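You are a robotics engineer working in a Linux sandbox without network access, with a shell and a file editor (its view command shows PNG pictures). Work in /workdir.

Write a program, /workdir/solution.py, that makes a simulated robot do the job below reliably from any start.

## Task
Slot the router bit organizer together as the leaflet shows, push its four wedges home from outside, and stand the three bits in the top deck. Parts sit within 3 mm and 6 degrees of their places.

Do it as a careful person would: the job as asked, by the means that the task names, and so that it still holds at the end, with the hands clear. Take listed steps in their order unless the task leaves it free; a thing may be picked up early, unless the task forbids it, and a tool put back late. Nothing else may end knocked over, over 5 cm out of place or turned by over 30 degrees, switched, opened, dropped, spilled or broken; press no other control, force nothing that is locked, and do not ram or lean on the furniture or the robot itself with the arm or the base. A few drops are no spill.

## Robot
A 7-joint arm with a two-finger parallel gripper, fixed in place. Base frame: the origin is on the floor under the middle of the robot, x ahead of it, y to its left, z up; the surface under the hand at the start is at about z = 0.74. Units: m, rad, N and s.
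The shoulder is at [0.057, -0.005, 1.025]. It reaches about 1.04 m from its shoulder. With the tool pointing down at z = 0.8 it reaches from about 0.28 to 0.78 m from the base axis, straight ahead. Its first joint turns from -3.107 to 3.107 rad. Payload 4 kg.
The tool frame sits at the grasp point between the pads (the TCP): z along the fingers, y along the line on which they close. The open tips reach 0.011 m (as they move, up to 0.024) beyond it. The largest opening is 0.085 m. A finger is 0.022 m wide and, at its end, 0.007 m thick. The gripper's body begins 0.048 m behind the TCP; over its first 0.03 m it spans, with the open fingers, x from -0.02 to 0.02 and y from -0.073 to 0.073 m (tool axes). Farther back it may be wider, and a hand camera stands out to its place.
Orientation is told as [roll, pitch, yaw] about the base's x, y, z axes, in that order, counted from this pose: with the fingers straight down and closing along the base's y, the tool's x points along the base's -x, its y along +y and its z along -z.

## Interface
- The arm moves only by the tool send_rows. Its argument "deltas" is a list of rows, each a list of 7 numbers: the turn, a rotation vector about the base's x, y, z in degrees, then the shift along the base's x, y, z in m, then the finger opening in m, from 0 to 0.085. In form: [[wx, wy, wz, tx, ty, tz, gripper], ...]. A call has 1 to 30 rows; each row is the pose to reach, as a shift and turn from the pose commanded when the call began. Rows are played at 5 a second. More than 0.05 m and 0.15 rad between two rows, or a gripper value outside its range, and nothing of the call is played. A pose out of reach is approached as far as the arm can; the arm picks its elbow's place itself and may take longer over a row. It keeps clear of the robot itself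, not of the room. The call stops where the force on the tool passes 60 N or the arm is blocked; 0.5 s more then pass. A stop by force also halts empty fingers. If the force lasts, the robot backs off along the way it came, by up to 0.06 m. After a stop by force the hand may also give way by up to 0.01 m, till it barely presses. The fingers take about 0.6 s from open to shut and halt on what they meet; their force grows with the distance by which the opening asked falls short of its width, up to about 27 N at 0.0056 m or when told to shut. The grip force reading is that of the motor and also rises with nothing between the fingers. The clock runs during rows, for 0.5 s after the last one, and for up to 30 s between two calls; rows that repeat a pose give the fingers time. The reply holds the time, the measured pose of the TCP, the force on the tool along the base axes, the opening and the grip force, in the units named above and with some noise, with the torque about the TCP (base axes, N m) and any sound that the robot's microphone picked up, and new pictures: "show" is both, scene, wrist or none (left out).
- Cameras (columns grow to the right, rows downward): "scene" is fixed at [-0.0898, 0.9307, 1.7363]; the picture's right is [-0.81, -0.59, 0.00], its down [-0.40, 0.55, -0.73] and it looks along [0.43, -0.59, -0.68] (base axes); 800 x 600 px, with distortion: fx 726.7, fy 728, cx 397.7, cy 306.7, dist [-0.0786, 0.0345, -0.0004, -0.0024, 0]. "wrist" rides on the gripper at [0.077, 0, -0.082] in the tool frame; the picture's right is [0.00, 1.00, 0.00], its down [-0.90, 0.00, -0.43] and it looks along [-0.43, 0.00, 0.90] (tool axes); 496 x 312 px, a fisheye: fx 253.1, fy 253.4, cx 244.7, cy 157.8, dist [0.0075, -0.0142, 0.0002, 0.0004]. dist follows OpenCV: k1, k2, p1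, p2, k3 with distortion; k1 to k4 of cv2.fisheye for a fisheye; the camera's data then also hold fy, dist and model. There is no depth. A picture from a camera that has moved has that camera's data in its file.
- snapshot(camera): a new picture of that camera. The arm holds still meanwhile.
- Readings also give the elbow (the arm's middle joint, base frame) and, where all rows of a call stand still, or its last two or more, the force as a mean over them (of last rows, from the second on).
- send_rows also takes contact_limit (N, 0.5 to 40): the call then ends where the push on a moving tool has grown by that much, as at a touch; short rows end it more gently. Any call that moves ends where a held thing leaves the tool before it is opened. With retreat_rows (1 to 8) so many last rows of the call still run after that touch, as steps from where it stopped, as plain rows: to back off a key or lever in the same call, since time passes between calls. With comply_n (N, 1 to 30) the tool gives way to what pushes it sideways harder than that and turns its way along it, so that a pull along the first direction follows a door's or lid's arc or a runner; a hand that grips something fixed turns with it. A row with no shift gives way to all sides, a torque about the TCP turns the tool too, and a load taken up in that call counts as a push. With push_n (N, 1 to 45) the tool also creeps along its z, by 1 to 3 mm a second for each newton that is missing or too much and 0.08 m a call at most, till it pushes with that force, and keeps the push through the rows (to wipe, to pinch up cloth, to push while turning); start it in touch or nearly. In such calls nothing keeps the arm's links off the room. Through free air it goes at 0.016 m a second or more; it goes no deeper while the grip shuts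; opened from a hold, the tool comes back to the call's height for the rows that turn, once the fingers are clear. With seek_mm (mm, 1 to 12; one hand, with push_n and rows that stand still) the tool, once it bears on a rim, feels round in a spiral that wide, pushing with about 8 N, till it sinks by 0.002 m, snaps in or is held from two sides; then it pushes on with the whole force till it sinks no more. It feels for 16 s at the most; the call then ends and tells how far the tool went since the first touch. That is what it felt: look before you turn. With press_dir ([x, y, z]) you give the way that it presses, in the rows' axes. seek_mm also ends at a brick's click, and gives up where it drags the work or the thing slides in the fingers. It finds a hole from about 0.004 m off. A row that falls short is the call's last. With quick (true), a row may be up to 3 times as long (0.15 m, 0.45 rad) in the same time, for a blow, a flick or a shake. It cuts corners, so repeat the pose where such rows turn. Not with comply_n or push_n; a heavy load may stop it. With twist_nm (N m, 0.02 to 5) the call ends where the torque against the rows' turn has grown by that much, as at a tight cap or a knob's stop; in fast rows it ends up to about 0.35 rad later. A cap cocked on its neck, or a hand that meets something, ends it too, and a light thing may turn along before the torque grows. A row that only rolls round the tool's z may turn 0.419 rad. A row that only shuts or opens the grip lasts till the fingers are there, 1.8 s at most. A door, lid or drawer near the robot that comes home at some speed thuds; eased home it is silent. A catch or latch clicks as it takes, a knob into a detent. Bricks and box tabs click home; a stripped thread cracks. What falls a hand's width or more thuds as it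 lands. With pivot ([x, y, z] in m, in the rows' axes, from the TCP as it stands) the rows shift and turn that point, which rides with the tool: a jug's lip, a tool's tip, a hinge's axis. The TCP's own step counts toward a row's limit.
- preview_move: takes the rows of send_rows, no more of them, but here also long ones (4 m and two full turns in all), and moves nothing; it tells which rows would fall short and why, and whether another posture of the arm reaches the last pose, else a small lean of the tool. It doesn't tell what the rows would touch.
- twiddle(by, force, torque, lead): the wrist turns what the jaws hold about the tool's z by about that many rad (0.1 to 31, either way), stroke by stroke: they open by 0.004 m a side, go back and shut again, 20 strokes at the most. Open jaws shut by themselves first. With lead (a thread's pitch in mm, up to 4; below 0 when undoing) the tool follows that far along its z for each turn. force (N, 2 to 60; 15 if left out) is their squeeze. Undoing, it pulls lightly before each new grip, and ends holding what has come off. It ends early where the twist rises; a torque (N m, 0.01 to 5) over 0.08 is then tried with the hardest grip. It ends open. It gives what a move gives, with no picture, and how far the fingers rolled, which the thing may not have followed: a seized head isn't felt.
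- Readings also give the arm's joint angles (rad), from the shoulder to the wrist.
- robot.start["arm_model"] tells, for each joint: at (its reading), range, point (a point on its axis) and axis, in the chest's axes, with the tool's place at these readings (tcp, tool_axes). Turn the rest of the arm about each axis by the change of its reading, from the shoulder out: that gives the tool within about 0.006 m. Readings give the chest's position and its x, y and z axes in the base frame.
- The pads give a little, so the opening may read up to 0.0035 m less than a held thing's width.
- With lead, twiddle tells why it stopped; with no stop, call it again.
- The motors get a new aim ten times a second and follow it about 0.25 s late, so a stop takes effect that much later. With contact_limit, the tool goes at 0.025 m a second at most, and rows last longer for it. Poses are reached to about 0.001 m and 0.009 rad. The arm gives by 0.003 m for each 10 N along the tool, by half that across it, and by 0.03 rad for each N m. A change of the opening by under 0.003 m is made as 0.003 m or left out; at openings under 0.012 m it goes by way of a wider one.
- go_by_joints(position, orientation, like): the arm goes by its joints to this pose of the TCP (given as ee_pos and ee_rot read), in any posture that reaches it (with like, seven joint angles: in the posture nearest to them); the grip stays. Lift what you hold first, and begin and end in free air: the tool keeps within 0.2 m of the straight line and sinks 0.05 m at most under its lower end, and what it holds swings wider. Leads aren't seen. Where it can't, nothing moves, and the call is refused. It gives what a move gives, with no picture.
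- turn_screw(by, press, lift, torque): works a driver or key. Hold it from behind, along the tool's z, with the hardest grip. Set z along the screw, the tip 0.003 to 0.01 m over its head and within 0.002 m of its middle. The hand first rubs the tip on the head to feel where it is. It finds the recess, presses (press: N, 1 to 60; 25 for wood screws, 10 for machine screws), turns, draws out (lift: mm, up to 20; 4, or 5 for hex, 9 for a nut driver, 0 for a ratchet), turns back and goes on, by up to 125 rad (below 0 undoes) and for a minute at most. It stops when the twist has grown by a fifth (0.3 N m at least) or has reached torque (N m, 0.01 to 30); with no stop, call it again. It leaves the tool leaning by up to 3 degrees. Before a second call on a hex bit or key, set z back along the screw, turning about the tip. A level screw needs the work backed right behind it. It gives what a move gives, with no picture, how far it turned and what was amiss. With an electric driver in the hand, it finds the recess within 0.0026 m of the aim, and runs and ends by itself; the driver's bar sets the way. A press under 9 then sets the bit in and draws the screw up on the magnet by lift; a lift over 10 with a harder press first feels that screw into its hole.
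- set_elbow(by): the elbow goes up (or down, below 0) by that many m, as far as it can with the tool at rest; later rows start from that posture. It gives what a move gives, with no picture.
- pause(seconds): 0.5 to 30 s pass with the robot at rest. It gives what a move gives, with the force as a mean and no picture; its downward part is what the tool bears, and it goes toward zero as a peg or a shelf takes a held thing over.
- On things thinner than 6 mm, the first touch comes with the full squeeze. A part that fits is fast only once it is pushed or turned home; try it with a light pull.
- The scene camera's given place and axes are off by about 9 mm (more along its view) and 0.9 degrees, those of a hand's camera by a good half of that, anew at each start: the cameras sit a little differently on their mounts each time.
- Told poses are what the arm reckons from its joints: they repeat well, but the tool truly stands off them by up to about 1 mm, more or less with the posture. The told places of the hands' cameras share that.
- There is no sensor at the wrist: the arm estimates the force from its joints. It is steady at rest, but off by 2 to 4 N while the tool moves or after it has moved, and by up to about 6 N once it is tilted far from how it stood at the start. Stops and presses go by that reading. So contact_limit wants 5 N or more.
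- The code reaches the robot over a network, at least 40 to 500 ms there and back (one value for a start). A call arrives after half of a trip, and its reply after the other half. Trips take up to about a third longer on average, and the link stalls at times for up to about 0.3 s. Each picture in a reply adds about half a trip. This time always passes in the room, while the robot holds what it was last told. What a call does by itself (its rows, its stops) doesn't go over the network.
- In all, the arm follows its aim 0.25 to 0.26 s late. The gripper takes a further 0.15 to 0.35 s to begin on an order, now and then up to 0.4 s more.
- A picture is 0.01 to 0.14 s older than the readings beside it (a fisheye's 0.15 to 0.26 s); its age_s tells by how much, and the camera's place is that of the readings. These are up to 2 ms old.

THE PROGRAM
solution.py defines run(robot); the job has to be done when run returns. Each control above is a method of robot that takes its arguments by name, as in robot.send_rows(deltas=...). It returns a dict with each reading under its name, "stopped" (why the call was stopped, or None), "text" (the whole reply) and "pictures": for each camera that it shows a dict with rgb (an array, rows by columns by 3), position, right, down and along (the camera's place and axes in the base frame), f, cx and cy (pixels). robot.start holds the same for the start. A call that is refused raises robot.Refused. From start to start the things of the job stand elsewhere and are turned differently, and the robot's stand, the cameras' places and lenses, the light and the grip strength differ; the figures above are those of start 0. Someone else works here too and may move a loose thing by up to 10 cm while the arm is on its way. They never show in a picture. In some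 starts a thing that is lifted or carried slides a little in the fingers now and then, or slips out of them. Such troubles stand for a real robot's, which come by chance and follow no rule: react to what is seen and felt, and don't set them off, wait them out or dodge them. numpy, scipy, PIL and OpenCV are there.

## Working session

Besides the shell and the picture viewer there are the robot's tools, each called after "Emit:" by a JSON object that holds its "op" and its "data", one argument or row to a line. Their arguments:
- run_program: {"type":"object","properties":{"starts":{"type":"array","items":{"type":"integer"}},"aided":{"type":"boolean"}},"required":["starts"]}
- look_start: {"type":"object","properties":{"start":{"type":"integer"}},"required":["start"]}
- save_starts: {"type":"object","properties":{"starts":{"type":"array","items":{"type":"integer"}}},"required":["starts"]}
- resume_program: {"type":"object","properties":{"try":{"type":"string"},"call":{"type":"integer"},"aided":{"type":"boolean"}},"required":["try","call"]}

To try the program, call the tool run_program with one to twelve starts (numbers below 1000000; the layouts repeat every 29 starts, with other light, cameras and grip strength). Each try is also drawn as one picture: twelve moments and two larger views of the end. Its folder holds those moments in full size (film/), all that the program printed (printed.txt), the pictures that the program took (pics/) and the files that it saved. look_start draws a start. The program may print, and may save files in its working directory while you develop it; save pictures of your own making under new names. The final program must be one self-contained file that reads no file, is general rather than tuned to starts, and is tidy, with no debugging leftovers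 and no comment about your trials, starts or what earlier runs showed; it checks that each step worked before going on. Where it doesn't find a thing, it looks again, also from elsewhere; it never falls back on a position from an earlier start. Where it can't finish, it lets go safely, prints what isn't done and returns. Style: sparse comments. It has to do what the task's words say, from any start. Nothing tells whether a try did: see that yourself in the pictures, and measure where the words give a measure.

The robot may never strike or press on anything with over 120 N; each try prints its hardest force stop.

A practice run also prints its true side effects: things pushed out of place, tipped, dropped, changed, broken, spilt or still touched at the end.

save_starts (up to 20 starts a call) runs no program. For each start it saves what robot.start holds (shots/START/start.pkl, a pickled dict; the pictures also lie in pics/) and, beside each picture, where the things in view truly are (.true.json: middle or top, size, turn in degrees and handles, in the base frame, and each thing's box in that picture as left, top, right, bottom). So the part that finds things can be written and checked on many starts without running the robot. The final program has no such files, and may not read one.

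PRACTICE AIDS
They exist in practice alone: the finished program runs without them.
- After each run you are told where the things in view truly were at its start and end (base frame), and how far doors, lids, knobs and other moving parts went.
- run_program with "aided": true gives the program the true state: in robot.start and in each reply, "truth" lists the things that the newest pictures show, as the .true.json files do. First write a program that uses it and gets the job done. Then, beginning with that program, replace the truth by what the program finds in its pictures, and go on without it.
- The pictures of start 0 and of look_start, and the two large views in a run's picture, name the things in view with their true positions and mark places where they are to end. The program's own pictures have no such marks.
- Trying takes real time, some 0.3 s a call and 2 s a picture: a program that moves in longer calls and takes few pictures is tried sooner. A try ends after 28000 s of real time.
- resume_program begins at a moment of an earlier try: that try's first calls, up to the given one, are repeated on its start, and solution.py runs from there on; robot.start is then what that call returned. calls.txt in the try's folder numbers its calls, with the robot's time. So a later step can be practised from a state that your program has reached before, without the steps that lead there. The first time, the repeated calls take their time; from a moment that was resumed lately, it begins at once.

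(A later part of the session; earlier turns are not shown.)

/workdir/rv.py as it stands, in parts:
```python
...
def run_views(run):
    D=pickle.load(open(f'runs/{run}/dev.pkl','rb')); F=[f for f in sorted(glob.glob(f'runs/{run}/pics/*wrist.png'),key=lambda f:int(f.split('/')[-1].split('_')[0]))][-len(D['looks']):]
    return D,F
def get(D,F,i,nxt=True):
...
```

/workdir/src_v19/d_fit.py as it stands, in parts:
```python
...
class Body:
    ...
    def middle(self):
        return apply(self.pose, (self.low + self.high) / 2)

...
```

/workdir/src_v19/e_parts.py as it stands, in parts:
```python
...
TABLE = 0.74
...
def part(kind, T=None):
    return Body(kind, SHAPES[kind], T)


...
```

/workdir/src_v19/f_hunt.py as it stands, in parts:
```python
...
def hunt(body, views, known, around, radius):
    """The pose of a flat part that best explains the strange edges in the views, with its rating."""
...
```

View /workdir/v/a.jpg

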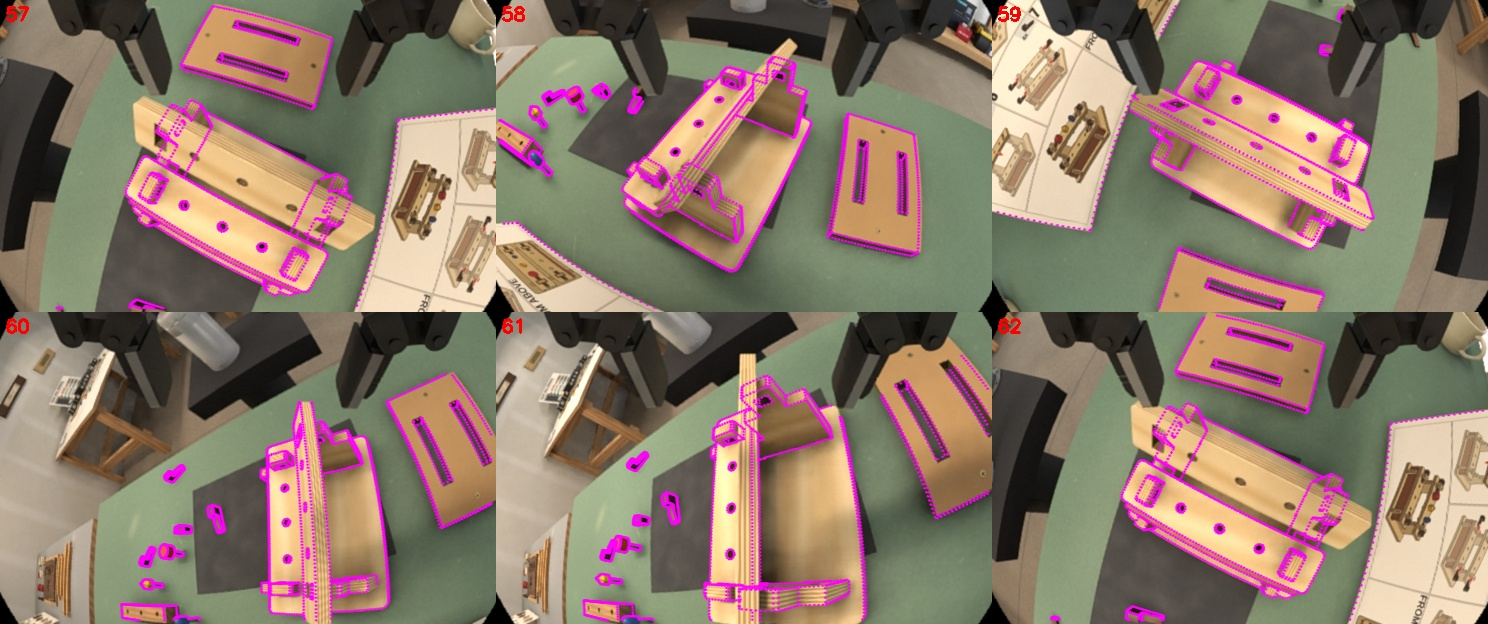

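```bash
cd /workdir; cat src/d_fit.py
```

```text
# ---------------------------------------------------------------- fitting shapes to edges

class Body:
    def __init__(self, kind, solids, T=None):
        self.kind, self.solids = kind, solids
        self.pose = np.eye(4) if T is None else T
        corners = np.vstack([s.corners for s in solids])
        self.low, self.high = corners.min(0), corners.max(0)
        self.views, self.missed, self.doubts = [], [], 0

    @property
    def middle(self):
        return apply(self.pose, (self.low + self.high) / 2)

    @property
    def radius(self):
        return np.linalg.norm(self.high - self.low) / 2

    @property
    def cloud(self):
        return apply(self.pose, np.vstack([s.cloud for s in self.solids]))

    @property
    def settled(self):
        return self.cloud[:, 2].min() < TABLE + 5 * MM and np.abs(self.pose[2, :3]).max() > 0.995

    def at(self, T):
        return Body(self.kind, self.solids, T)

    def hides(self, points, eye):
        sight = unit(points - eye)
        near = np.linalg.norm(np.cross(sight, self.middle - eye), axis=1) < self.radius
        hit = np.zeros(len(points), bool)
        if near.any():
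            back = inverse(self.pose)
            local, eye = apply(back, points[near]), apply(back, eye)
            hit[near] = np.any([s.hides(local, eye) for s in self.solids], 0)
        return hit


def moved(A, B, body):
    """How far the body's farthest corner lies between two of its poses."""
    corners = np.array([body.low, body.high])[CORNERS, [0, 1, 2]]
    if body.kind in BITS:
        corners = corners * EZ
    return np.linalg.norm(apply(A, corners) - apply(B, corners), axis=1).max()


def group(bodies):
    """One rigid body in the frame of the first."""
    back = inverse(bodies[0].pose)
    return Body(bodies[0].kind, [Placed(s, back @ b.pose) for b in bodies for s in b.solids], bodies[0].pose)


def unhidden(view, points, others):
    seen = view.within(view.project(points))
    eye = view.pose[:3, 3]
    for other in [*others, *view.covers]:
        if seen.any():
            seen[seen] = ~other.hides(points[seen], eye)
    return seen


def outline(body, view, others=()):
    """The body's visible edge points (own frame), their pixels and the edges' normals in the picture."""
    eye = apply(inverse(body.pose), view.pose[:3, 3])
    points, tangents = (np.concatenate(c) for c in zip(*[s.edges(eye) for s in body.solids]))
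    seen = unhidden(view, apply(body.pose, points), [body] + [o for o in others if o is not body])
    points, tangents = points[seen], tangents[seen]
    uv = view.project(apply(body.pose, points))
    along = view.project(apply(body.pose, points + tangents * MM)) - uv
    length = np.linalg.norm(along, axis=1)
    keep = length > 0.3 * np.median(length) if len(length) else length > 0
    return points[keep], uv[keep], unit(along[keep])[:, ::-1] * [1, -1]


def room_between(uv, normals):
    """For each edge point, how far off the next parallel edge runs (px)."""
    _, near = cKDTree(uv).query(uv, min(14, len(uv)))
    offset = uv[near] - uv[:, None]
    across = np.abs((offset * normals[:, None]).sum(-1))
    parallel = np.abs((normals[near] * normals[:, None]).sum(-1)) > 0.9
    beside = (np.linalg.norm(offset, axis=-1) ** 2 - across ** 2 < 16) & (across > 0.4)
    return np.where(parallel & beside, across, 20).min(1)


def edge_profiles(view, uv, normals, reach):
    """Strength of the picture's edges along each normal, and their step in brightness."""
    offsets = np.arange(-reach - 1, reach + 1.01, 0.5)
    line = uv[:, None] + offsets[None, :, None] * normals[:, None]
    side = normals[:, None, ::-1] * [1, -1]
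    colour = sum(view.sample(line + side * s) for s in (-1, 0, 1)) / 3
    slope = colour[:, 2:] - colour[:, :-2]
    light = slope.mean(-1)
    strength = np.sqrt(light ** 2 + 3 * ((slope - light[..., None]) ** 2).sum(-1))
    return offsets[1:-1], strength, light


def find_edges(view, uv, normals, reach):
    offsets, strength, light = edge_profiles(view, uv, normals, np.ceil(reach.max() * 2) / 2)
    mid = strength[:, 1:-1]
    off = np.abs(offsets[1:-1]) / reach[:, None]
    peak = (mid >= strength[:, :-2]) & (mid > strength[:, 2:]) & (mid > 2.0) & (off < 1)
    score = np.where(peak, np.sqrt(mid) * np.exp(-off ** 2), 0)
    k, rows = score.argmax(1) + 1, np.arange(len(uv))
    a, b, c = strength[rows, k - 1], strength[rows, k], strength[rows, k + 1]
    offset = offsets[k] + 0.25 * (a - c) / np.minimum(a - 2 * b + c, -1e-6)
    found = score.max(1) > 0
    return np.where(found, offset, 0), np.where(found, b, 0), light[rows, k]


class Fit:
    """Moves bodies, and on request the cameras' mount, until their edges lie on those in the views.

    `spreads` holds each body's prior standard deviations (own frame: shifts, then turns) about its anchor.
    """
    SHAKE = np.r_[[0.25 * MM] * 3, [0.03 * DEG] * 3, 0.4]

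    def __init__(self, bodies, spreads, views, others=(), mount_spreads=None, reaches=(5, 3, 2, 1.5), anchors=None):
        self.bodies, self.views, self.others = bodies, views, [*bodies, *others]
        self.first = anchors or [b.pose for b in bodies]
        self.mount = views[0].mount
        self.calibrating = mount_spreads is not None
        self.first_mount = np.zeros(6) if self.calibrating else self.mount.copy()
        self.shaken = np.zeros((len(views), 7))
        self.prior = np.diag(np.r_[np.ravel(spreads), mount_spreads if self.calibrating else np.full(6, 1e-7),
                                   np.tile(self.SHAKE, len(views))] ** -2.0)
        for reach in reaches:
            self._measure(reach)
            for k in range(3):
                self._step(max(0.5, reach / (2.0 + k)))
        self._judge()

    def _camera(self, j):
        return self.views[j].pose @ twist(self.shaken[j])

    def _measure(self, reach):
        self.marks = []
        for (i, body), (j, view) in itertools.product(enumerate(self.bodies), enumerate(self.views)):
            points, uv, normals = outline(body, view, self.others)
            if len(points) < 6:
                continue
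            uv, J, index = self._slopes(i, j, points, normals)
            doubt = np.sqrt(J ** 2 @ (1 / np.diag(self.prior)[index[:-1]]))
            offset, strength, light = find_edges(view, uv, normals, np.minimum(reach, 1 + 2.2 * doubt))
            room = room_between(uv, normals)
            noise = np.sqrt(0.3 ** 2 + (2.5 / (strength + 1e-3)) ** 2 + np.where(room < 4.5, room / 2.5, 0) ** 2)
            # Neighbouring points of one edge share their errors.
            noise = noise * max(1.0, (len(points) / 25) ** 0.35)
            self.marks.append((i, j, points, uv + offset[:, None] * normals, normals, noise, strength,
                               np.tanh(light / 30)))

    def _slopes(self, i, j, points, normals):
        """The points' pixels, how these move along the normals with the unknowns, and which unknowns those are."""
        seat = inverse(self._camera(j)) @ self.bodies[i].pose
        q = apply(seat, points)
        uv = self.views[j].pixels(q)
        slope = np.stack([((self.views[j].pixels(q + e * 1e-5) - uv) * normals).sum(1) / 1e-5 for e in np.eye(3)], 1)
        own = slope @ seat[:3, :3]
        camera = -np.c_[slope, np.cross(q, slope)]
        n = 6 * len(self.bodies)
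        index = np.r_[6 * i:6 * i + 6, n:n + 6, n + 6 + 7 * j:n + 13 + 7 * j]
        return uv, np.c_[own, np.cross(points, own), camera, camera], index

    def _misses(self, mark):
        i, j, points, target, normals, _, _, glare = mark
        uv, J, index = self._slopes(i, j, points, normals)
        return ((uv - target) * normals).sum(1) - glare * self.shaken[j, 6], np.c_[J, -glare], index

    def _step(self, tolerance):
        n = 6 * len(self.bodies)
        state = np.r_[np.ravel([untwist(inverse(T) @ b.pose) for T, b in zip(self.first, self.bodies)]),
                      self.mount - self.first_mount, self.shaken.ravel()]
        H, g = self.prior.copy(), self.prior @ state
        for mark in self.marks:
            miss, J, index = self._misses(mark)
            weight = (1 + (miss / tolerance) ** 2) ** -2 / mark[5] ** 2
            H[np.ix_(index, index)] += J.T @ (J * weight[:, None])
            g[index] += J.T @ (miss * weight)
        scale = np.diag(H) ** -0.5
        change = -scale * np.linalg.solve(H * np.outer(scale, scale), scale * g)
        for i, body in enumerate(self.bodies):
            body.pose = body.pose @ twist(change[6 * i:6 * i + 6])
        if self.calibrating:
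            self.mount += change[n:n + 6]
        self.shaken += change[n + 6:].reshape(-1, 7)

    def _judge(self):
        """Per body and view: the edge points in sight, those on a clear edge, and their share.

        `weakest` is that share in the worst direction; `clarity` is its mean over directions, graded by the misses.
        """
        self.sighted, self.matched, self.weakest, self.clarity = np.zeros((4, len(self.bodies), len(self.views)))
        for mark in self.marks:
            index, normals, strength, miss = mark[:2], mark[4], mark[6], self._misses(mark)[0]
            good = (np.abs(miss) < 1.0) & (strength > 3.5)
            grades = np.exp(-(miss / 0.8) ** 2) * np.minimum(strength / 5, 1)
            shares = [np.linalg.solve(normals.T @ normals + np.eye(2), normals.T * weights @ normals)
                      for weights in (good, grades)]
            self.sighted[index], self.matched[index] = len(good), good.sum()
            self.weakest[index], self.clarity[index] = np.linalg.eigvals(shares[0]).real.min(), shares[1].trace() / 2

    def mean(self, shares, missing=4, views=slice(None)):
        """The first body's shares over the views, as if some more of its points had matched nothing."""
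        return (shares * self.sighted)[0, views].sum() / (self.sighted[0, views].sum() + missing)
```

```bash
cd /workdir; python rv.py 027_start103 "[54,57,58,59,60,69,70,71,76]" 3 1; grep -n -A22 "p55 FILL" runs/027_start103/log.txt | cut -c1-190; cat src/f_hunt.py
```

```text
81:317 c152 p55 FILL 4 ['left cheek', 'right cheek']
82-317 c152 p55  take cheek [440. 132. 759.] cost 10.8 lean 38 open 72/72 seat [-17.9  31.5  69.8] -> aside
83-325 c154 p56    conf s [0.64 0.83 0.8  0.  ] F 0
84-325 c154 p56   confirm True [ 0.7  -0.11  0.03  0.   -0.31  0.14] z 752.4
85-327 c156 p57    conf s [0.56 0.76 0.8  0.  ] F 0
86-327 c156 p57   confirm True [ 0.05 -0.09  0.07  0.05 -0.   -0.01] z 752.3
87-333 c160 p58    conf s [0.59 0.77 0.8  0.  ] F 0
88-333 c160 p58   confirm True [ 0.22 -0.07  0.01  0.05 -0.23 -0.02] z 752.1
89-335 c162 p59    gripped d [ 0.62  0.66 -0.16 -0.02  0.03  0.24] s 0.58 F 0
90-336 c163 p59  took True opening 59.9
91-343 c165 p60    inhand d [-3.59  0.    1.84  0.   -0.11  0.  ] s [0.5  0.54] F 0
92-343 c165 p60    SLID F 0
93-351 c169 p60 FILL 5 ['left cheek', 'right cheek']
94-351 c169 p60  take cheek [392. 480. 796.] cost 0.0 lean 0 open 30/24 seat [ 0.   8.  70.5] -> left cheek
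95-363 c173 p60   jump [ 0.89  0.63 -0.03  1.05  0.02  1.46  0.66]
96-365 c175 p61    conf s [0.62 0.77 0.8  0.  ] F 0
97-365 c175 p61   confirm True [-0.61  0.02 -0.03  0.21  0.41  0.54] z 740.1
98-367 c177 p62    conf s [0.59 0.49 0.8  0.  ] F 0
99-367 c177 p62   confirm True [ 0.54  0.54  0.31  0.26 -0.32 -0.17] z 740.2
100-372 c181 p63    conf s [0.65 0.78 0.8  0.  ] F 0
101-372 c181 p63   confirm True [-0.02  0.12  0.44 -0.   -0.01  0.02] z 740.7
102-374 c183 p64    gripped d [ 0.16  0.13 -0.31  0.08 -0.07 -0.26] s 0.74 F 0
103-376 c184 p64  took True opening 11.9


# ---------------------------------------------------------------- finding a fallen part, however it lies

class EdgeMap:
    """A view's edge pixels, each as its ray and the plane through the camera that holds the edge."""

    def __init__(self, view):
        self.view, self.eye = view, view.pose[:3, 3]
        slopes = np.stack([cv2.Sobel(cv2.GaussianBlur(view.smooth, (0, 0), 0.7), -1, *d) for d in ((1, 0), (0, 1))])
        channel = (slopes ** 2).sum(0).argmax(-1)
        slopes = np.take_along_axis(slopes, channel[None, ..., None], -1)[..., 0]
        edges = cv2.Canny(*slopes.astype(np.int16), 16, 30, L2gradient=True) > 0
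        edges &= ~grown(silhouette(view, view.covers[0]), 4)
        edges[0, 0] = True
        uv = np.argwhere(edges)[:, ::-1].astype(float)
        self.rays = view.rays(uv)
        self.planes = unit(np.cross(self.rays, view.rays(uv + unit(slopes[::-1, edges].T) * [1, -1])))
        gaps, nearest = ndimage.distance_transform_edt(~edges, return_indices=True)
        self.gaps, self.nearest = gaps.astype(np.float32), (np.cumsum(edges).reshape(edges.shape) - 1)[tuple(nearest)]

    def meet(self, points):
        """For each point, whether it's in the picture, how close an edge passes, and that edge's plane."""
        uv = self.view.project(points)
        inside = self.view.within(uv)
        columns, rows = np.moveaxis(np.round(uv * inside[..., None]).astype(int), -1, 0)
        planes = self.planes[self.nearest[rows, columns]]
        miss = ((points - self.eye) * planes).sum(-1)
        return inside, inside * (self.gaps[rows, columns] < 2) * np.exp(-(miss / (1.2 * MM)) ** 2), planes


def edges_in_space(views, known, around, radius):
    """Points and directions of the edges on which the views agree, apart from those of known bodies."""
    maps, found = [EdgeMap(view) for view in views], [np.zeros((0, 6))]
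    heights = TABLE + np.arange(-1.5, 150, 1.5) * MM
    for own in maps:
        steep = own.rays[:, 2] < -0.5
        rays, planes = own.rays[steep][::2], own.planes[steep][::2]
        points = own.eye + rays[:, None] * ((heights - own.eye[2]) / rays[:, 2:])[..., None]
        near = np.linalg.norm(points[:, 20, :2] - around[:2], axis=1) < radius
        points, planes = points[near], planes[near]
        sighted, votes = np.zeros((2, *points.shape[:2]))
        moments = np.zeros((*points.shape, 3)) + planes[:, None, :, None] * planes[:, None, None, :]
        for other in maps:
            if other is not own and len(points):
                inside, weight, normal = other.meet(points)
                sighted, votes = sighted + inside, votes + weight
                moments += weight[..., None, None] * normal[..., :, None] * normal[..., None, :]
        likely = votes > 1.1
        values, vectors = np.linalg.eigh(moments[likely])
        scores, directions = np.zeros(votes.shape), np.zeros(points.shape)
        scores[likely] = (votes[likely] - 25 * values[:, 0]) / np.sqrt(sighted[likely]) * (values[:, 1] > 0.03)
        directions[likely] = vectors[..., 0]
        best = np.arange(len(points)), scores.argmax(1)
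        found.append(np.c_[points[best], directions[best]][scores[best] > 0.7])
    found = np.vstack(found)
    found = found[np.unique(np.round(found[:, :3] / (3 * MM)), axis=0, return_index=True)[1]]
    strange = cKDTree(np.vstack([body.cloud for body in known])).query(found[:, :3])[0] > 5 * MM
    found = found[strange & (found[:, 2] > TABLE + 6 * MM)]
    if len(found) < 8:
        return np.zeros((2, 0, 3))
    _, near = cKDTree(found[:, :3]).query(found[:, :3], 8)
    steps = found[near, :3] - found[:, None, :3]
    inline = ((np.abs((found[near, 3:] * found[:, None, 3:]).sum(-1)) > 0.95) & (np.linalg.norm(steps, axis=-1) < 0.01)
              & (np.linalg.norm(np.cross(steps, found[:, None, 3:]), axis=-1) < 2 * MM))
    found = found[inline.sum(1) > 2]
    return found[:, :3], found[:, 3:]


def along(point, direction):
    """A frame at the point with its z along the direction."""
    x = unit(np.cross(direction, np.eye(3)[np.abs(direction).argmin()]))
    return pose(point, np.c_[x, np.cross(direction, x), direction])


def settle(T, model, tree, points, directions):
    """Draw a pose onto the edges in space; how many of them it then explains, and the pose."""
    for reach in (7, 6, 4, 3, 2.5, 2):
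        local = apply(inverse(T), points)
        distance, k = tree.query(local, distance_upper_bound=(reach + 1) * MM)
        near = np.isfinite(distance)
        near[near] = np.abs((directions[near] @ T[:3, :3] * model.tangents[k[near]]).sum(1)) > 0.9
        local, k = local[near], k[near]
        across = np.eye(3) - model.tangents[k, :, None] * model.tangents[k, None, :]
        J = np.concatenate([across, np.cross(local[:, None], across)], -1).reshape(-1, 6)
        miss = (across @ (local - model.points[k])[..., None]).ravel()
        T = T @ twist(np.linalg.solve(J.T @ J + np.diag([0.5] * 3 + [5e-4] * 3), J.T @ miss))
    return len(set(k)), T


def hunt(body, views, known, around, radius):
    """The pose of a flat part that best explains the strange edges in the views, with its rating."""
    points, directions = edges_in_space(views, known, around, radius)
    model, dice, cell = body.solids[0], np.random.default_rng(0), 4 * MM
    tree, size = cKDTree(model.points), int(2 * body.radius / cell) + 3
    holds = np.array([turn(EZ, angle) @ inverse(along(point, sign * tangent)) for angle in np.arange(48) * np.pi / 24
                      for point, tangent in zip(model.points[::2], model.tangents[::2]) for sign in (1, -1)])
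    probes = model.points[dice.permutation(len(model.points))[:70]]

    def cells(xyz):
        return (np.round(xyz / cell).astype(int).clip(-size, size) + size) @ (2 * size + 1) ** np.arange(3)

    probed = cells(probes @ holds[:, :3, :3].transpose(0, 2, 1) + holds[:, None, :3, 3])
    blur = (CORNERS - 0.5) * cell
    trials = []
    for seed in dice.permutation(len(points))[:250]:
        frame = along(points[seed], directions[seed])
        grid = np.zeros((2 * size + 1) ** 3, np.uint8)
        grid[cells(apply(inverse(frame), points)[:, None] + blur)] = 1
        trials.append(settle(frame @ holds[grid[probed].sum(1).argmax()], model, tree, points, directions))
    rivals = []
    for _, T in sorted(trials, key=lambda pair: -pair[0]):
        trial = body.at(T)
        if (len(rivals) < 12 and trial.cloud[:, 2].min() > TABLE - 4 * MM
                and all(moved(T, rival.pose, body) > 0.005 for rival in rivals)):
            rivals.append(trial)
    fits = [Fit([trial], [np.repeat([3 * MM, 3 * DEG], 3)], views, known, reaches=(4, 2.5, 1.5)) for trial in rivals]
    return best_pair([(0, body)] + [(fit.mean(fit.clarity, 100), fit.bodies[0]) for fit in fits])


def patches(views, images, plan, allowed, count):
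    """The points in space at which the views best agree on a small coloured patch."""
    heights = TABLE + np.arange(0.5, 32) * plan.cell
    volume = np.array([plan.mosaic(views, images, z, doubt=1) for z in heights])
    volume = (ndimage.gaussian_filter(volume, 1) - ndimage.gaussian_filter(volume, 4)) * allowed
    peaks = np.argwhere((volume == ndimage.maximum_filter(volume, 13)) & (volume > 0.1))
    return [np.r_[plan.xy[i, j], heights[k]] for k, i, j in peaks[np.argsort(-volume[tuple(peaks.T)])[:count]]]


def tumble(body, views, images, known, centre):
    """The pose of a small part, turned any way, that best explains the coloured patch at a point, with its rating."""
    dice, shape = np.random.default_rng(0), painted(body.at(np.eye(4)))
    own = 0.9 * (dice.permutation(shape.cloud)[:50] - shape.middle)
    whole = dice.permutation(body.at(np.eye(4)).cloud)[:100] - shape.middle
    patch = []
    for view, image in zip(views, images):
        middle, scale = view.project(centre), view.focal[0] / np.linalg.norm(centre - view.pose[:3, 3])
        pixels = np.argwhere(image > 0.5)[:, ::-1]
        pixels = pixels[np.linalg.norm(pixels - middle, axis=1) < 1.2 * shape.radius * scale]
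        if view.within(middle) and len(pixels) > 20:
            patch.append((view, np.nan_to_num(image, nan=0.5), dice.permutation(pixels)[:20], scale))

    def cover(guesses):
        turns = Rotation.from_quat(guesses[:, 3:]).as_matrix()
        points = own @ turns.transpose(0, 2, 1) + guesses[:, None, :3]
        scores = -100 * np.maximum(TABLE - MM - guesses[:, 2] - (whole @ turns[:, 2].T).min(0), 0)
        for view, image, pixels, scale in patch:
            uv = view.project(points)
            gaps = ((uv[:, :, None] - pixels) ** 2).sum(-1).min(1)
            scores += view.sample(uv, image).mean(1) + np.exp(-gaps / (6 * MM * scale) ** 2).mean(1)
        return scores

    guesses = np.c_[dice.normal(centre, 3 * MM, (2000, 3)), unit(dice.normal(size=(2000, 4)))]
    guesses = guesses[np.argsort(-cover(guesses))[:200]]
    for spread in np.linspace(1, 0.3, 40):
        tried = dice.normal(guesses, spread * np.repeat([2.5 * MM, 0.07], (3, 4)))
        guesses = np.where((cover(tried) > cover(guesses))[:, None], tried, guesses)
    rivals = []
    for guess in guesses[np.argsort(-cover(guesses))]:
        T = pose(guess[:3], Rotation.from_quat(guess[3:]).as_matrix()) @ pose(-shape.middle)
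        if len(rivals) < 48 and all(moved(T, rival.pose, body) > 5 * MM for rival in rivals):
            rivals.append(body.at(T))
    return best_pair((rate(rival, views, images, known, np.repeat([4 * MM, 12 * DEG], 3)), rival) for rival in rivals)
```

View /workdir/v/a.jpg

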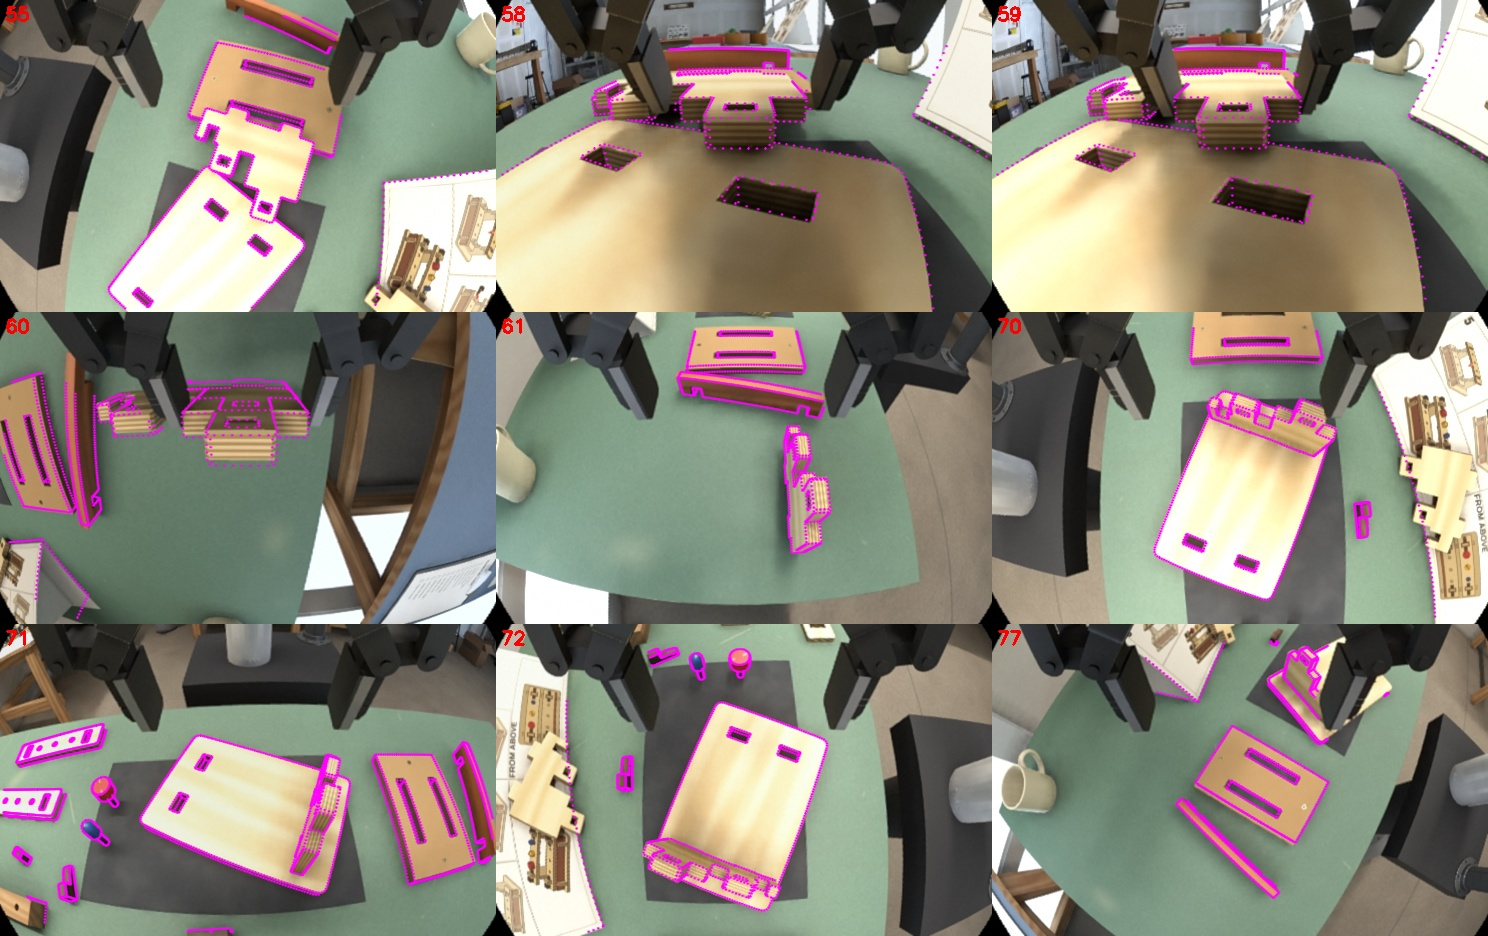

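```bash
cd /workdir; cat t4.py | head -30; cat > q5.py <<'E'
from rv import *
D,F=run_views('027_start103')
for idx,around,rad in (([26,27,28],None,0.27),(list(range(26,35)),None,0.4),(list(range(26,29))+list(range(35,41)),None,1.0),([69,70,71],None,0.27),(list(range(69,78)),None,.4),([69,70,71]+list(range(78,84)),None,1.0)):
    V=[get(D,F,i)[0] for i in idx]
    v,a,b,c,d=get(D,F,idx[0])
    ar=np.r_[a[0].middle[:2],TABLE]
    s,seen=hunt(part('cheek'),V,a+b+c,ar,rad)
    print(idx[0],len(idx),round(s,2),(seen.middle*1e3).round())
E
python q5.py
```

```text
import pickle,sys,numpy as np
d=pickle.load(open(f'runs/{sys.argv[1]}/dev.pkl','rb')); name=sys.argv[2]; c=np.array(eval(sys.argv[3])); last=None
for i,L in enumerate(d['looks']):
    for t in L['truth'] or []:
        if name in t['name'] and np.linalg.norm(t['centre'][:2]-c)<float(sys.argv[4]):
            v=(t['centre'],t['yaw'],t['tilt'])
            if v!=last: print('p%d'%(i+1),v,t['foot_top_z'])
            last=v
26 3 0.19 [432.  45. 822.]
26 9 0.25 [638.  29. 777.]
26 9 0.25 [460. 321. 778.]
69 3 0.18 [547.  -7. 835.]
69 9 0.48 [666. -35. 776.]
69 9 0.26 [715. -29. 823.]
```

```bash
cd /workdir; cat src/h_plan.py
```

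```text
# ---------------------------------------------------------------- planning grasps and ways

def either_way(centres, axis, width, cost, depth=8):
    return [(centre, axis * sign, width, depth, cost) for centre in centres for sign in (1, -1)]


# Pad centre, closing axis, width, how far the tips may pass the centre (mm), and a cost.
GRIPS = {
    'cheek': either_way([(0, 8, 58)], EX, 12, 0, 12) + either_way([(0, -22, 26), (0, 40, 56)], EX, 12, 2, 12)
    + either_way([(0, 31.5, 56)], EY, 60, 1) + either_way([(0, 31, 84), (0, -28.4, 52)], EY, 26, 2)
    + either_way([(0, y, 35) for y in (9, 55)], EZ, 70, 2)
    + either_way([(0, y, -4) for y in (-32, 32)], EY, 24, 4),
    'rail': [((-28, 0, 22), EY, 12, 12, 0), ((28, 0, 22), -EY, 12, 12, 0)]
    + either_way([(x, 0, 22) for x in (-48, 0, 48)], EY, 12, 1.2, 12)
    + either_way([(x, 0, 20) for x in (-90, 90)], EY, 12, 5, 12)
    + either_way([(x, 0, z) for x in (-90.75, 90.75) for z in (3, -2.5, -5.5)], EX, 18.5, 5)
    + either_way([(x, 0, 17.5) for x in (-40, 0, 40)], EZ, 35, 1)
    + either_way([(x, 0, 17.5) for x in (-93, -58, -20, 20, 58, 93)], EZ, 35, 4),
    'deck': either_way([(0, 0, 6)], EY, 46, 0) + either_way([(x, 0, 6) for x in (-21, 21)], EY, 46, 0.6)
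    + either_way([(x, 0, 6) for x in (-50, 50)], EY, 46, 3) + either_way([(x, 0, 6) for x in (-92, 92)], EY, 46, 6)
    + either_way([(x, y, 6) for x in (-94, -21, 21, 94) for y in (-10, 10)], EZ, 12, 4)
    + either_way([(x, 0, 6) for x in (-92.75, 92.75)], EX, 22.5, 6),
    'wedge': either_way([(17.5, 0, 10)], EY, 12, 0) + either_way([(x, 0, 10) for x in (13, 21)], EY, 12, 0.8)
    + either_way([(13, 0, z) for z in (8, 11, 14)], EX, 18, 2, 3.5) + either_way([(13, 0, 10)], EZ, 20, 2)
    + either_way([(x, 0, 4.5) for x in (-18, -8, 2)], EY, 12, 5) + either_way([(0, 0, 4)], EX, 43.2, 5),
}
# How a part may be laid down between two grips; a wedge settles on its head's end from a slant.
LAYINGS = {'cheek': [turn(EY, QUARTER), turn(EY, -QUARTER)], 'rail': ON_SIDES,
           'wedge': [*ON_SIDES, turn(EY, QUARTER), turn(EY, 108 * DEG)]}
# A deck on edge can't be turned flat in one grip, so it's let go at a slant from which it tips over.
STANDINGS = {'deck': [UPRIGHT, *(turn(EX, angle * DEG) for angle in (-115, -65, 65, 115))]}
BACK = 0.05


def grips_of(body):
    """A bit is taken by its head, unless it stands on it; if it lies, so that a leaning pad's corner meets the head."""
    if body.kind not in BITS:
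        return GRIPS[body.kind]
    width = dict(zip(BITS, (25, 19, 16)))[body.kind]
    if abs(body.pose[2, 2]) < 0.7:
        grips, length = [], body.high[2] / MM
        places = (28, width, 0), (14, 8, 2), (3, 8, 4)
        for roll, (height, across, cost) in itertools.product(range(-32, 33, 8), places):
            grips += either_way([(0, 0, height)], rotation(EZ * roll * DEG) @ EX, across, cost + abs(roll) / 8)
        return grips + either_way([(0, 0, length / 2)], EZ, length, 5)
    height, width = (35, width) if body.pose[2, 2] > 0 else (12, 8)
    return [((0, 0, height), rotation(EZ * a * DEG) @ EX, width, 8, 0) for a in range(0, 360, 15)]


def backed(T, distance):
    return T @ shift(z=-distance)


def box_gap(points, boxes, far):
    gap = far
    for low, high in boxes:
        near = points[(points[:, 2] > low[2] - gap) & (points[:, 2] < high[2] + gap)]
        if len(near):
            gap = min(gap, np.sqrt((np.maximum(np.maximum(low - near, near - high), 0) ** 2).sum(1).min()))
    return gap


class Room:
    """The bench and the bodies on it, as obstacles."""

    def __init__(self, bodies):
        self.clouds = [body.cloud for body in bodies]
        self.bounds = np.array([(cloud.min(0), cloud.max(0)) for cloud in self.clouds]).reshape(-1, 2, 3)

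    def gap(self, T, boxes, far):
        """Clearance, up to far, of boxes in the frame T."""
        corners = apply(T, boxes[:, CORNERS, [0, 1, 2]])
        low, high = corners.min(1)[:, None] - far, corners.max(1)[:, None] + far
        near = ((low < self.bounds[:, 1]) & (high > self.bounds[:, 0])).all(-1)
        gap = min(far, corners[..., 2].min() - TABLE)
        for k in np.nonzero(near.any(0))[0]:
            if gap > 0:
                gap = box_gap(apply(inverse(T), self.clouds[k]), boxes[near[:, k]], gap)
        return gap

    def hand_gap(self, poses, opening, gap=3 * MM):
        boxes = gripper(opening)
        for T in poses:
            gap = self.gap(T, boxes, gap) if gap > 0 else gap
        return gap


class Goal:
    """Where a part is to end, and the straight way by which it gets there."""

    def __init__(self, T, way=-EZ, travel=0.0, seat=None, slot=None):
        self.pose, self.way, self.travel, self.seat, self.slot = T, way, travel, seat, slot

    def before(self, distance):
        return pose(-self.way * (self.travel + distance)) @ self.pose

    def miss(self, body):
        """How far a body is off the way to this goal, and how far short of it."""
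        short = (apply(self.pose, (body.low + body.high) / 2) - body.middle) @ self.way
        return moved(self.before(short - self.travel), body.pose, body), short


class Grasp:
    """`seat` is the hand's pose in the part's frame."""

    def __init__(self, seat, width, opening, release, goal, cost):
        self.seat, self.width, self.opening, self.release = seat, width, opening, release
        self.goal, self.cost = goal, cost


def lean_cost(rise):
    return (np.arccos(np.clip(-rise, -1, 1)) / (25 * DEG)) ** 2


def candidates(body, goals, grips):
    """Grasps that come from above both where the body is and at a goal, cheapest first."""
    found = []
    R = body.pose[:3, :3]
    own = apply(inverse(body.pose), body.cloud)
    lowest = (own @ R[2]).min()
    grounds = [(own @ g.pose[2, :3]).min() if g.seat is None else g.seat for g in goals]
    for centre, y, width, depth, cost in grips:
        if abs(R[2] @ y) > 0.7:
            continue
        centre, width, depth = np.array(centre) * MM, width * MM, depth * MM
        sides = own[np.abs((own - centre) @ y) > width / 2 - 2 * MM] - centre
        axis = np.eye(3)[np.abs(y).argmin()]
        square = min((s * e for e in (axis, np.cross(y, axis)) for s in (1, -1)), key=lambda e: e @ R[2])
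        for lean in np.arange(-60, 61, 7.5):
            z = rotation(y * lean * DEG) @ square
            x = np.cross(y, z)
            faces = sides[np.abs(sides @ x) < 11 * MM] @ z

            def room(up, ground):
                corner = 11 * MM * abs(x @ up) + max(2.5 * MM, 1.2 * MM + (width / 2 + 0.011) * abs(y @ up))
                return min(depth, (centre @ up - ground - corner) / max(-z @ up, 0.1))

            for goal, ground in zip(goals, grounds):
                up = goal.pose[2, :3]
                if max(z @ up, z @ R[2]) > -0.45 or abs(y @ up) > (0.3 if up[2] > 0.5 else 0.55):
                    continue
                # A wedge is best guided with the camera over the organizer.
                blind = 0.5 * (x @ goal.pose[:3, :3].T @ goal.way < 0 and goal.way[2] > -0.5)
                price = cost + blind + lean_cost(z @ R[2]) + lean_cost(z @ up) * (3 if goal.slot else 1)
                leeway = 0 if goal.slot or body.kind in BITS else 3 * MM
                for less in (0, 3 * MM):
                    reach = min(room(R[2], lowest), room(up, ground)) - less
                    lack = max(0, 1.2 * MM - reach - 11 * MM * abs(x @ R[2]))
                    if lack <= leeway and reach > faces.min(initial=1) + 4 * MM:
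                        seat = pose(centre + z * (reach - tip_reach(width)), np.c_[x, y, z])
                        found.append((price + 60 * (depth - reach) + 200 * less + 2000 * lack, seat, width, goal))
    return sorted(found, key=lambda entry: entry[0])


def reach_cost(poses):
    margin = min(posture(T)[1] for T in poses)
    return np.inf if margin < 0.05 else 12 * max(0, 0.45 - margin) ** 2


def opening_cost(room, poses, width, plays):
    """The best opening for fingers that come or go along the poses, with its cost."""
    best = np.inf, 0
    for play in plays:
        opening = min(width + 2 * play, OPEN)
        gap = room.hand_gap(poses, opening)
        if gap > 0.8 * MM:
            best = min(best, (max(2.4 * MM / gap - 1, 0) + 0.1 * (plays[0] - play) / MM, opening))
        if gap > 2.0 * MM:
            break
    return best


def plan_grasp(body, goals, bodies, limit=25.0, grips=None):
    """The cheapest grasp that can take the body and bring it to one of the goals, or None."""
    here, there = Room(bodies), Room([other for other in bodies if other is not body])
    best, known = None, {}

    def judge(room, T, width, plays, passed):
        key = room is here, (T + 0.123).round(4).tobytes()
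        if key not in known:
            poses = [backed(T, d) for d in (0, 0.012, 0.027, BACK)] + passed
            cost = reach_cost([T, *poses[3:], shift(z=0.025) @ poses[-1]])
            extra, opening = opening_cost(room, poses, width, np.array(plays) * MM) if cost < limit else (0, 0)
            known[key] = cost + extra, opening, posture(T)[0][6]
        return known[key]

    for price, seat, width, goal in candidates(body, goals, grips or grips_of(body)):
        if price >= limit:
            break
        start = body.pose @ seat
        price += 3 * sum(np.abs(start - missed)[:3].max(0) @ [1, 1, 1, 30] < 0.5 for missed in body.missed)
        taking, opening, roll = judge(here, start, width, (9, 6, 4, 2.2), [start])
        if price + taking < limit:
            passed = [goal.before(d) @ seat for d in (0, 0.015)]
            leaving, release, end_roll = judge(there, goal.pose @ seat, width, (6, 4, 2.2), passed)
            price += taking + leaving + 0.04 * abs(roll - end_roll)
            if price < limit:
                best, limit = Grasp(seat, width, opening, release, goal, price), price
    return best


def plan_shove(body, bodies, inland):
    """Two hand poses between which the shut fingers push the body into the open, or None."""
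    others = [other for other in bodies if other is not body]
    room, rest = Room(bodies), Room(others)
    cloud, middle, things = body.cloud, body.middle, np.vstack(rest.clouds)
    things = things[things[:, 2] > cloud[:, 2].min() + 4 * MM]
    solid, plan = cKDTree(things), cKDTree(things[:, :2])
    spare, moves = min(solid.query(cloud)[0].min() - MM, 3 * MM), []
    for angle in np.arange(24) * np.pi / 12:
        way = rotation(EZ * angle) @ EX
        for length in np.arange(1, 14) * 0.01:
            if solid.query(cloud + way * length, distance_upper_bound=0.01)[0].min() < spare:
                break
            end = (middle + way * length)[:2]
            remote = max(abs(np.linalg.norm(end) - 0.55) - 0.1, body.radius + 0.03 - inland(end), 0)
            if length > 0.035:
                moves.append((0.2 * length + remote - min(plan.query(end)[0], 0.09), angle, length))
    for _, angle, length in sorted(moves)[:60]:
        way = rotation(EZ * angle) @ EX
        behind = middle + way * (((cloud - middle) @ way).min() - 0.018)
        for lean, side, spin in itertools.product((0, 18 * DEG, 32 * DEG), *[np.arange(4) * QUARTER] * 2):
            R = rotation(rotation(EZ * (angle + side)) @ EX * lean) @ hand_pose(behind, angle + spin + QUARTER)[:3, :3]
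            tip = np.r_[behind[:2], cloud[:, 2].min() + 2.5 * MM + 11 * MM * np.sin(lean)]
            start = backed(pose(tip, R), tip_reach(0))
            end = pose(way * (length + 0.008)) @ start
            down, across, up = (between(A, B, 0.015) for A, B in
                                ((backed(start, BACK), start), (start, end), (end, backed(end, BACK))))
            if (reach_cost([down[0], start, end, up[-1]]) < 2 and room.hand_gap(down, 0) > 1.5 * MM
                    and rest.hand_gap(across + up, 0) > 1.5 * MM):
                return start, end
    return None


def slot_goals(slot, frame):
    return [Goal(frame @ slot.place @ S, frame[:3, :3] @ slot.way, slot.travel,
                 slot.seat if S[2, 2] > 0 else None, slot) for S in SYMMETRIES.get(slot.kind, [np.eye(4)])]


def reachable(c):
    """The polar pose, drawn in as far as the arm's reach asks."""
    c = c.copy()
    while c[1] > 0.45 and posture(unpolar(c))[1] < 0.12:
        c[1] -= 0.01
    return c


def aloft(T):
    """A pose like this one, high enough over the bench for a move by the joints, which strays from the straight way."""
    c = polar(T, posture(T)[0][6])
    poses = [unpolar(reachable(np.r_[c[0], np.clip(c[1], 0.4, 0.56), max(c[2], 1.02), share * c[3:5], c[5]]))
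             for share in (1, 0.7, 0.4, 0)]
    return next((high for high in poses if posture(high)[1] > 0.11), poses[-1])


def routes(a, b):
    yield [a, b]
    for height in (0.86, 0.92, 0.98, 1.06):
        ends = [reachable(np.r_[c[:2], max(c[2], height), c[3:]]) for c in (a, b)]
        yield [a, *ends, b]
        for radius in (0.52, 0.62, 0.42):
            yield [a, ends[0], *(reachable(np.r_[c[0], radius, c[2], 0, 0, c[5]]) for c in ends), ends[1], b]


def plan_route(room, start, roll, end, opening, load=None, inland=None):
    """Row poses from start to end that keep the hand clear of the room.

    A load, posed in the tool frame, is kept clear too, and over the bench; inland gives a point's way to its edge.
    """
    boxes, wanted = gripper(opening), 0.03

    def gap(T):
        hand = room.gap(T, boxes, wanted)
        return min(hand, room.gap(T @ load.pose, np.array([[load.low, load.high]]), wanted)) if load else hand

    def margin(poses):
        return min(0.12, *(inland(apply(T, load.middle)) for T in poses)) if load else 0

    spares = [(T[:3, 3], gap(T) - MM) for T in (start, end)]
    best = -np.inf, None
    for stops in routes(polar(start, roll), polar(end, posture(end)[0][6])):
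        poses = [T for a, b in zip(stops, stops[1:]) for T in sweep(a, b, 0.35)]
        joints, rooms = zip(*map(posture, [start] + poses + [end]))
        score = 0.08 * (margin([start, *poses, end]) - margin([start, end]))
        if min(rooms) < min(0.02, rooms[0], rooms[-1]) or np.abs(np.diff(joints[1:], axis=0)).max(initial=0) > 1:
            score = -0.02
        for T in poses[::-1]:
            if score > best[0]:
                need = min(wanted, *(spare + 0.3 * np.linalg.norm(T[:3, 3] - p) for p, spare in spares))
                free = gap(T)
                score = min(score, free - need - (0.03 if free < min(MM, need) else 0))
        if score > best[0]:
            best = score, stops
        if score > -MM:
            break
    return [T for a, b in zip(best[1], best[1][1:]) for T in sweep(a, b)]
```

```bash
cd /workdir; cat src/g_arm.py; ls runs | sed 's/_start.*//' | uniq -c | tr '\n' ' '; for r in 017 018 019 020 021; do grep -l INJECT runs/${r}_*/log.txt | wc -l; done
```

```text
# ---------------------------------------------------------------- arm

DOWN = np.diag([-1.0, 1.0, -1.0])
SHOULDER = np.array([0.06, 0.0, 1.025])
UPPER_ARM, FOREARM, WRIST = 0.4208, 0.3143, 0.3095
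JOINT_LIMITS = np.array([3.05, 2.19, 3.05, 2.53, 3.05, 2.04, 3.05])
OPEN = 0.085
LENS = np.array([0.077, 0.0, -0.082])


def hand_pose(position, yaw, lean=0.0):
    """Fingers down; the camera looks along yaw, and lean tips the fingers that way too."""
    return pose(position, rotation(EZ * yaw) @ rotation(-EY * lean) @ DOWN)


def euler(T):
    R = T[:3, :3] @ DOWN
    return [np.arctan2(R[2, 1], R[2, 2]), -np.arcsin(np.clip(R[2, 0], -1, 1)), np.arctan2(R[1, 0], R[0, 0])]


def posture(T):
    """Elbow-up joint angles for a hand pose and their least room to a limit; below 0 it's out of reach."""
    w = T[:3, 3] - WRIST * T[:3, 2] - SHOULDER
    span = np.linalg.norm(w)
    bend = np.arccos(np.clip((span ** 2 - UPPER_ARM ** 2 - FOREARM ** 2) / (2 * UPPER_ARM * FOREARM), -1, 1))
    q1 = np.arctan2(w[1], w[0])
    q2 = np.arccos(w[2] / span) - np.arctan2(FOREARM * np.sin(bend), UPPER_ARM + FOREARM * np.cos(bend))
    M = (rotation(EZ * q1) @ rotation(EY * (q2 + bend))).T @ T[:3, :3] * [-1, -1, 1]
    q = np.array([q1, q2, 0, bend, -np.arctan2(M[1, 2], M[0, 2]), np.arccos(np.clip(M[2, 2], -1, 1)),
                  -np.arctan2(M[2, 1], -M[2, 0])])
    return q, min((JOINT_LIMITS - np.abs(q)).min(), 2 * (bend - 0.47), q[5] - 0.15, 1.9 - abs(q[4]))


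def tip_reach(opening):
    return -0.033 + np.sqrt(0.0575 ** 2 - (opening / 2 - 0.0057) ** 2)


def gripper(opening):
    """The hand and wrist as boxes in the tool frame, each as its low and high corner."""
    half, tip = opening / 2 / MM, tip_reach(opening) / MM
    finger = [(11, half, half + 8, tip - 14, tip), (11, half, half + 15, tip - 37, tip - 14),
              (14, half + 1, half + 25, tip - 45, tip - 37), (20, half + 1, half + 32, -62, tip - 45)]
    wide = max(half + 32, 64)
    boxes = [((-x, y0, z0), (x, y1, z1)) for x, a, b, z0, z1 in finger for y0, y1 in ((a, b), (-b, -a))]
    boxes += [((-22, -wide, -80), (22, wide, -48)), ((-51, -64, -130), (44, 64, -78)),
              ((40, -27, -130), (102, 27, -68)), ((-48, -48, -330), (48, 48, -130)), ((0, -47, -200), (90, 47, -130))]
    return np.array(boxes) * MM


def hand_body(T, opening, holding):
    """What the hand hides from its camera."""
    boxes = gripper(opening)[:9] / MM + [[-1.5], [1.5]]
    if holding:
        boxes[:8:2, 0, 1] += 2.5
        boxes[1:8:2, 1, 1] -= 2.5
    return Body('hand', [block(*box.T) for box in boxes], T)


def between(A, B, step=0.04, swing=0.12):
    """Poses along the straight way from A to B, without A."""
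    move, spin = B[:3, 3] - A[:3, 3], rotvec(B[:3, :3] @ A[:3, :3].T)
    n = int(max(1, np.ceil(np.linalg.norm(move) / step), np.ceil(np.linalg.norm(spin) / swing)))
    return [pose(A[:3, 3] + move * t, rotation(spin * t) @ A[:3, :3]) for t in np.arange(1, n + 1) / n]


def polar(T, roll):
    """A hand pose as azimuth, radius, height, tilt (2) and spin, with the spin nearest to that wrist roll."""
    x, y = T[:2, 3] - SHOULDER[:2]
    azimuth = np.arctan2(y, x)
    R = rotation(-EZ * azimuth) @ T[:3, :3] @ DOWN
    tilt = unit(np.cross(EZ, R[:, 2])) * np.arccos(np.clip(R[2, 2], -1, 1))
    spin = roll + wrap(heading(rotation(-tilt) @ R) + np.pi - roll)
    return np.array([azimuth, np.hypot(x, y), T[2, 3], tilt[0], tilt[1], spin])


def unpolar(c):
    R = rotation(EZ * c[0]) @ rotation([c[3], c[4], 0]) @ rotation(EZ * (c[5] - np.pi)) @ DOWN
    return pose((SHOULDER[0] + c[1] * np.cos(c[0]), c[1] * np.sin(c[0]), c[2]), R)


def sweep(a, b, pace=1.0):
    """Row poses from one polar pose to another, with short steps at both ends."""
    marks = [unpolar(a + (b - a) * t) for t in np.linspace(0, 1, 9)]
    length, angle = np.max([apart(A, B) for A, B in zip(marks, marks[1:])], 0) * 8
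    n = int(np.ceil(max(length / 0.042, angle / 0.13) / pace - 0.01))
    return [unpolar(a + (b - a) * min((k + 0.4) / (n - 0.2), 1)) for k in range(n + 1)] if n else []


class Arm:
    """`aim` is the pose last commanded, which rows count from; `pose` is the measured one."""

    def __init__(self, robot):
        self.robot = robot
        self.grip = OPEN
        self.note(robot.start)
        self.aim = self.pose

    def note(self, reply):
        roll, pitch, yaw = reply['ee_rot']
        self.pose = pose(reply['ee_pos'], rotation(EZ * yaw) @ rotation(EY * pitch) @ rotation(EX * roll) @ DOWN)
        self.joints = np.array(reply['joint angles'])
        self.opening = reply['opening']
        self.stopped = reply['stopped']

    def follow(self, poses, grips=None, **options):
        """Play poses as rows; False if the arm was stopped or fell short."""
        grips = np.full(len(poses), self.grip) if grips is None else grips
        for first in range(0, len(poses), 30):
            rows = [[*(rotvec(T[:3, :3] @ self.aim[:3, :3].T) / DEG), *(T[:3, 3] - self.aim[:3, 3]), grip]
                    for T, grip in zip(poses[first:first + 30], grips[first:])]
            try:
                self.note(self.robot.send_rows(deltas=np.round(rows, 6).tolist(), **options))
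            except self.robot.Refused:
                return False
            self.aim, self.grip = poses[first + len(rows) - 1], rows[-1][6]
            distance, angle = apart(self.aim, self.pose)
            if self.stopped or distance > 6 * MM or angle > 2.5 * DEG:
                self.aim = self.pose
                return False
            if not options:
                self.aim = self.aim @ twist(0.3 * untwist(inverse(self.aim) @ self.pose))
        return True

    def glide(self, T, step=0.02, **options):
        return self.follow(between(self.aim, T, step, min(0.12, step * 6)) + [T], **options)

    def nudge(self, move, step=0.02, **options):
        return self.glide(pose(move) @ self.aim, step, **options)

    def jump(self, T):
        """Go by the joints into the elbow-up posture."""
        try:
            self.note(self.robot.go_by_joints(position=T[:3, 3].tolist(), orientation=[float(a) for a in euler(T)],
                                              like=posture(T)[0].tolist()))
        except self.robot.Refused:
            return False
        self.aim = self.pose
        return not self.stopped

    def fingers(self, opening):
        self.follow([self.aim] * 2, [float(np.clip(opening, 0, OPEN))] * 2)
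      1 002       1 004       1 005      12 006       1 007       1 008       1 009       4 010       4 011       8 012      12 013       8 014      10 015      10 016      12 017       8 018       1 019      10 020      12 021       1 022       1 023      10 024       1 025       1 026      10 027 0
8
0
10
0grep: runs/019_*/log.txt: No such file or directory
```

```bash
cd /workdir; for f in runs/0*/log.txt; do if ! grep -q INJECT $f; then awk -v f=$f '/ take /{k=$5" "$6; t=$1} / took True/{t=$1} /SLIPPED/{print f, k, $1-t}' $f; fi; done | sed 's/runs.//; s/.log.txt//' | awk '{print $2}' | sort | uniq -c; for f in runs/0*/log.txt; do grep -q INJECT $f || echo $f; done | wc -l
```

```text
      7 blue
     11 cheek
      2 deck
      6 rail
      2 red
      9 wedge
      7 yellow
84
```

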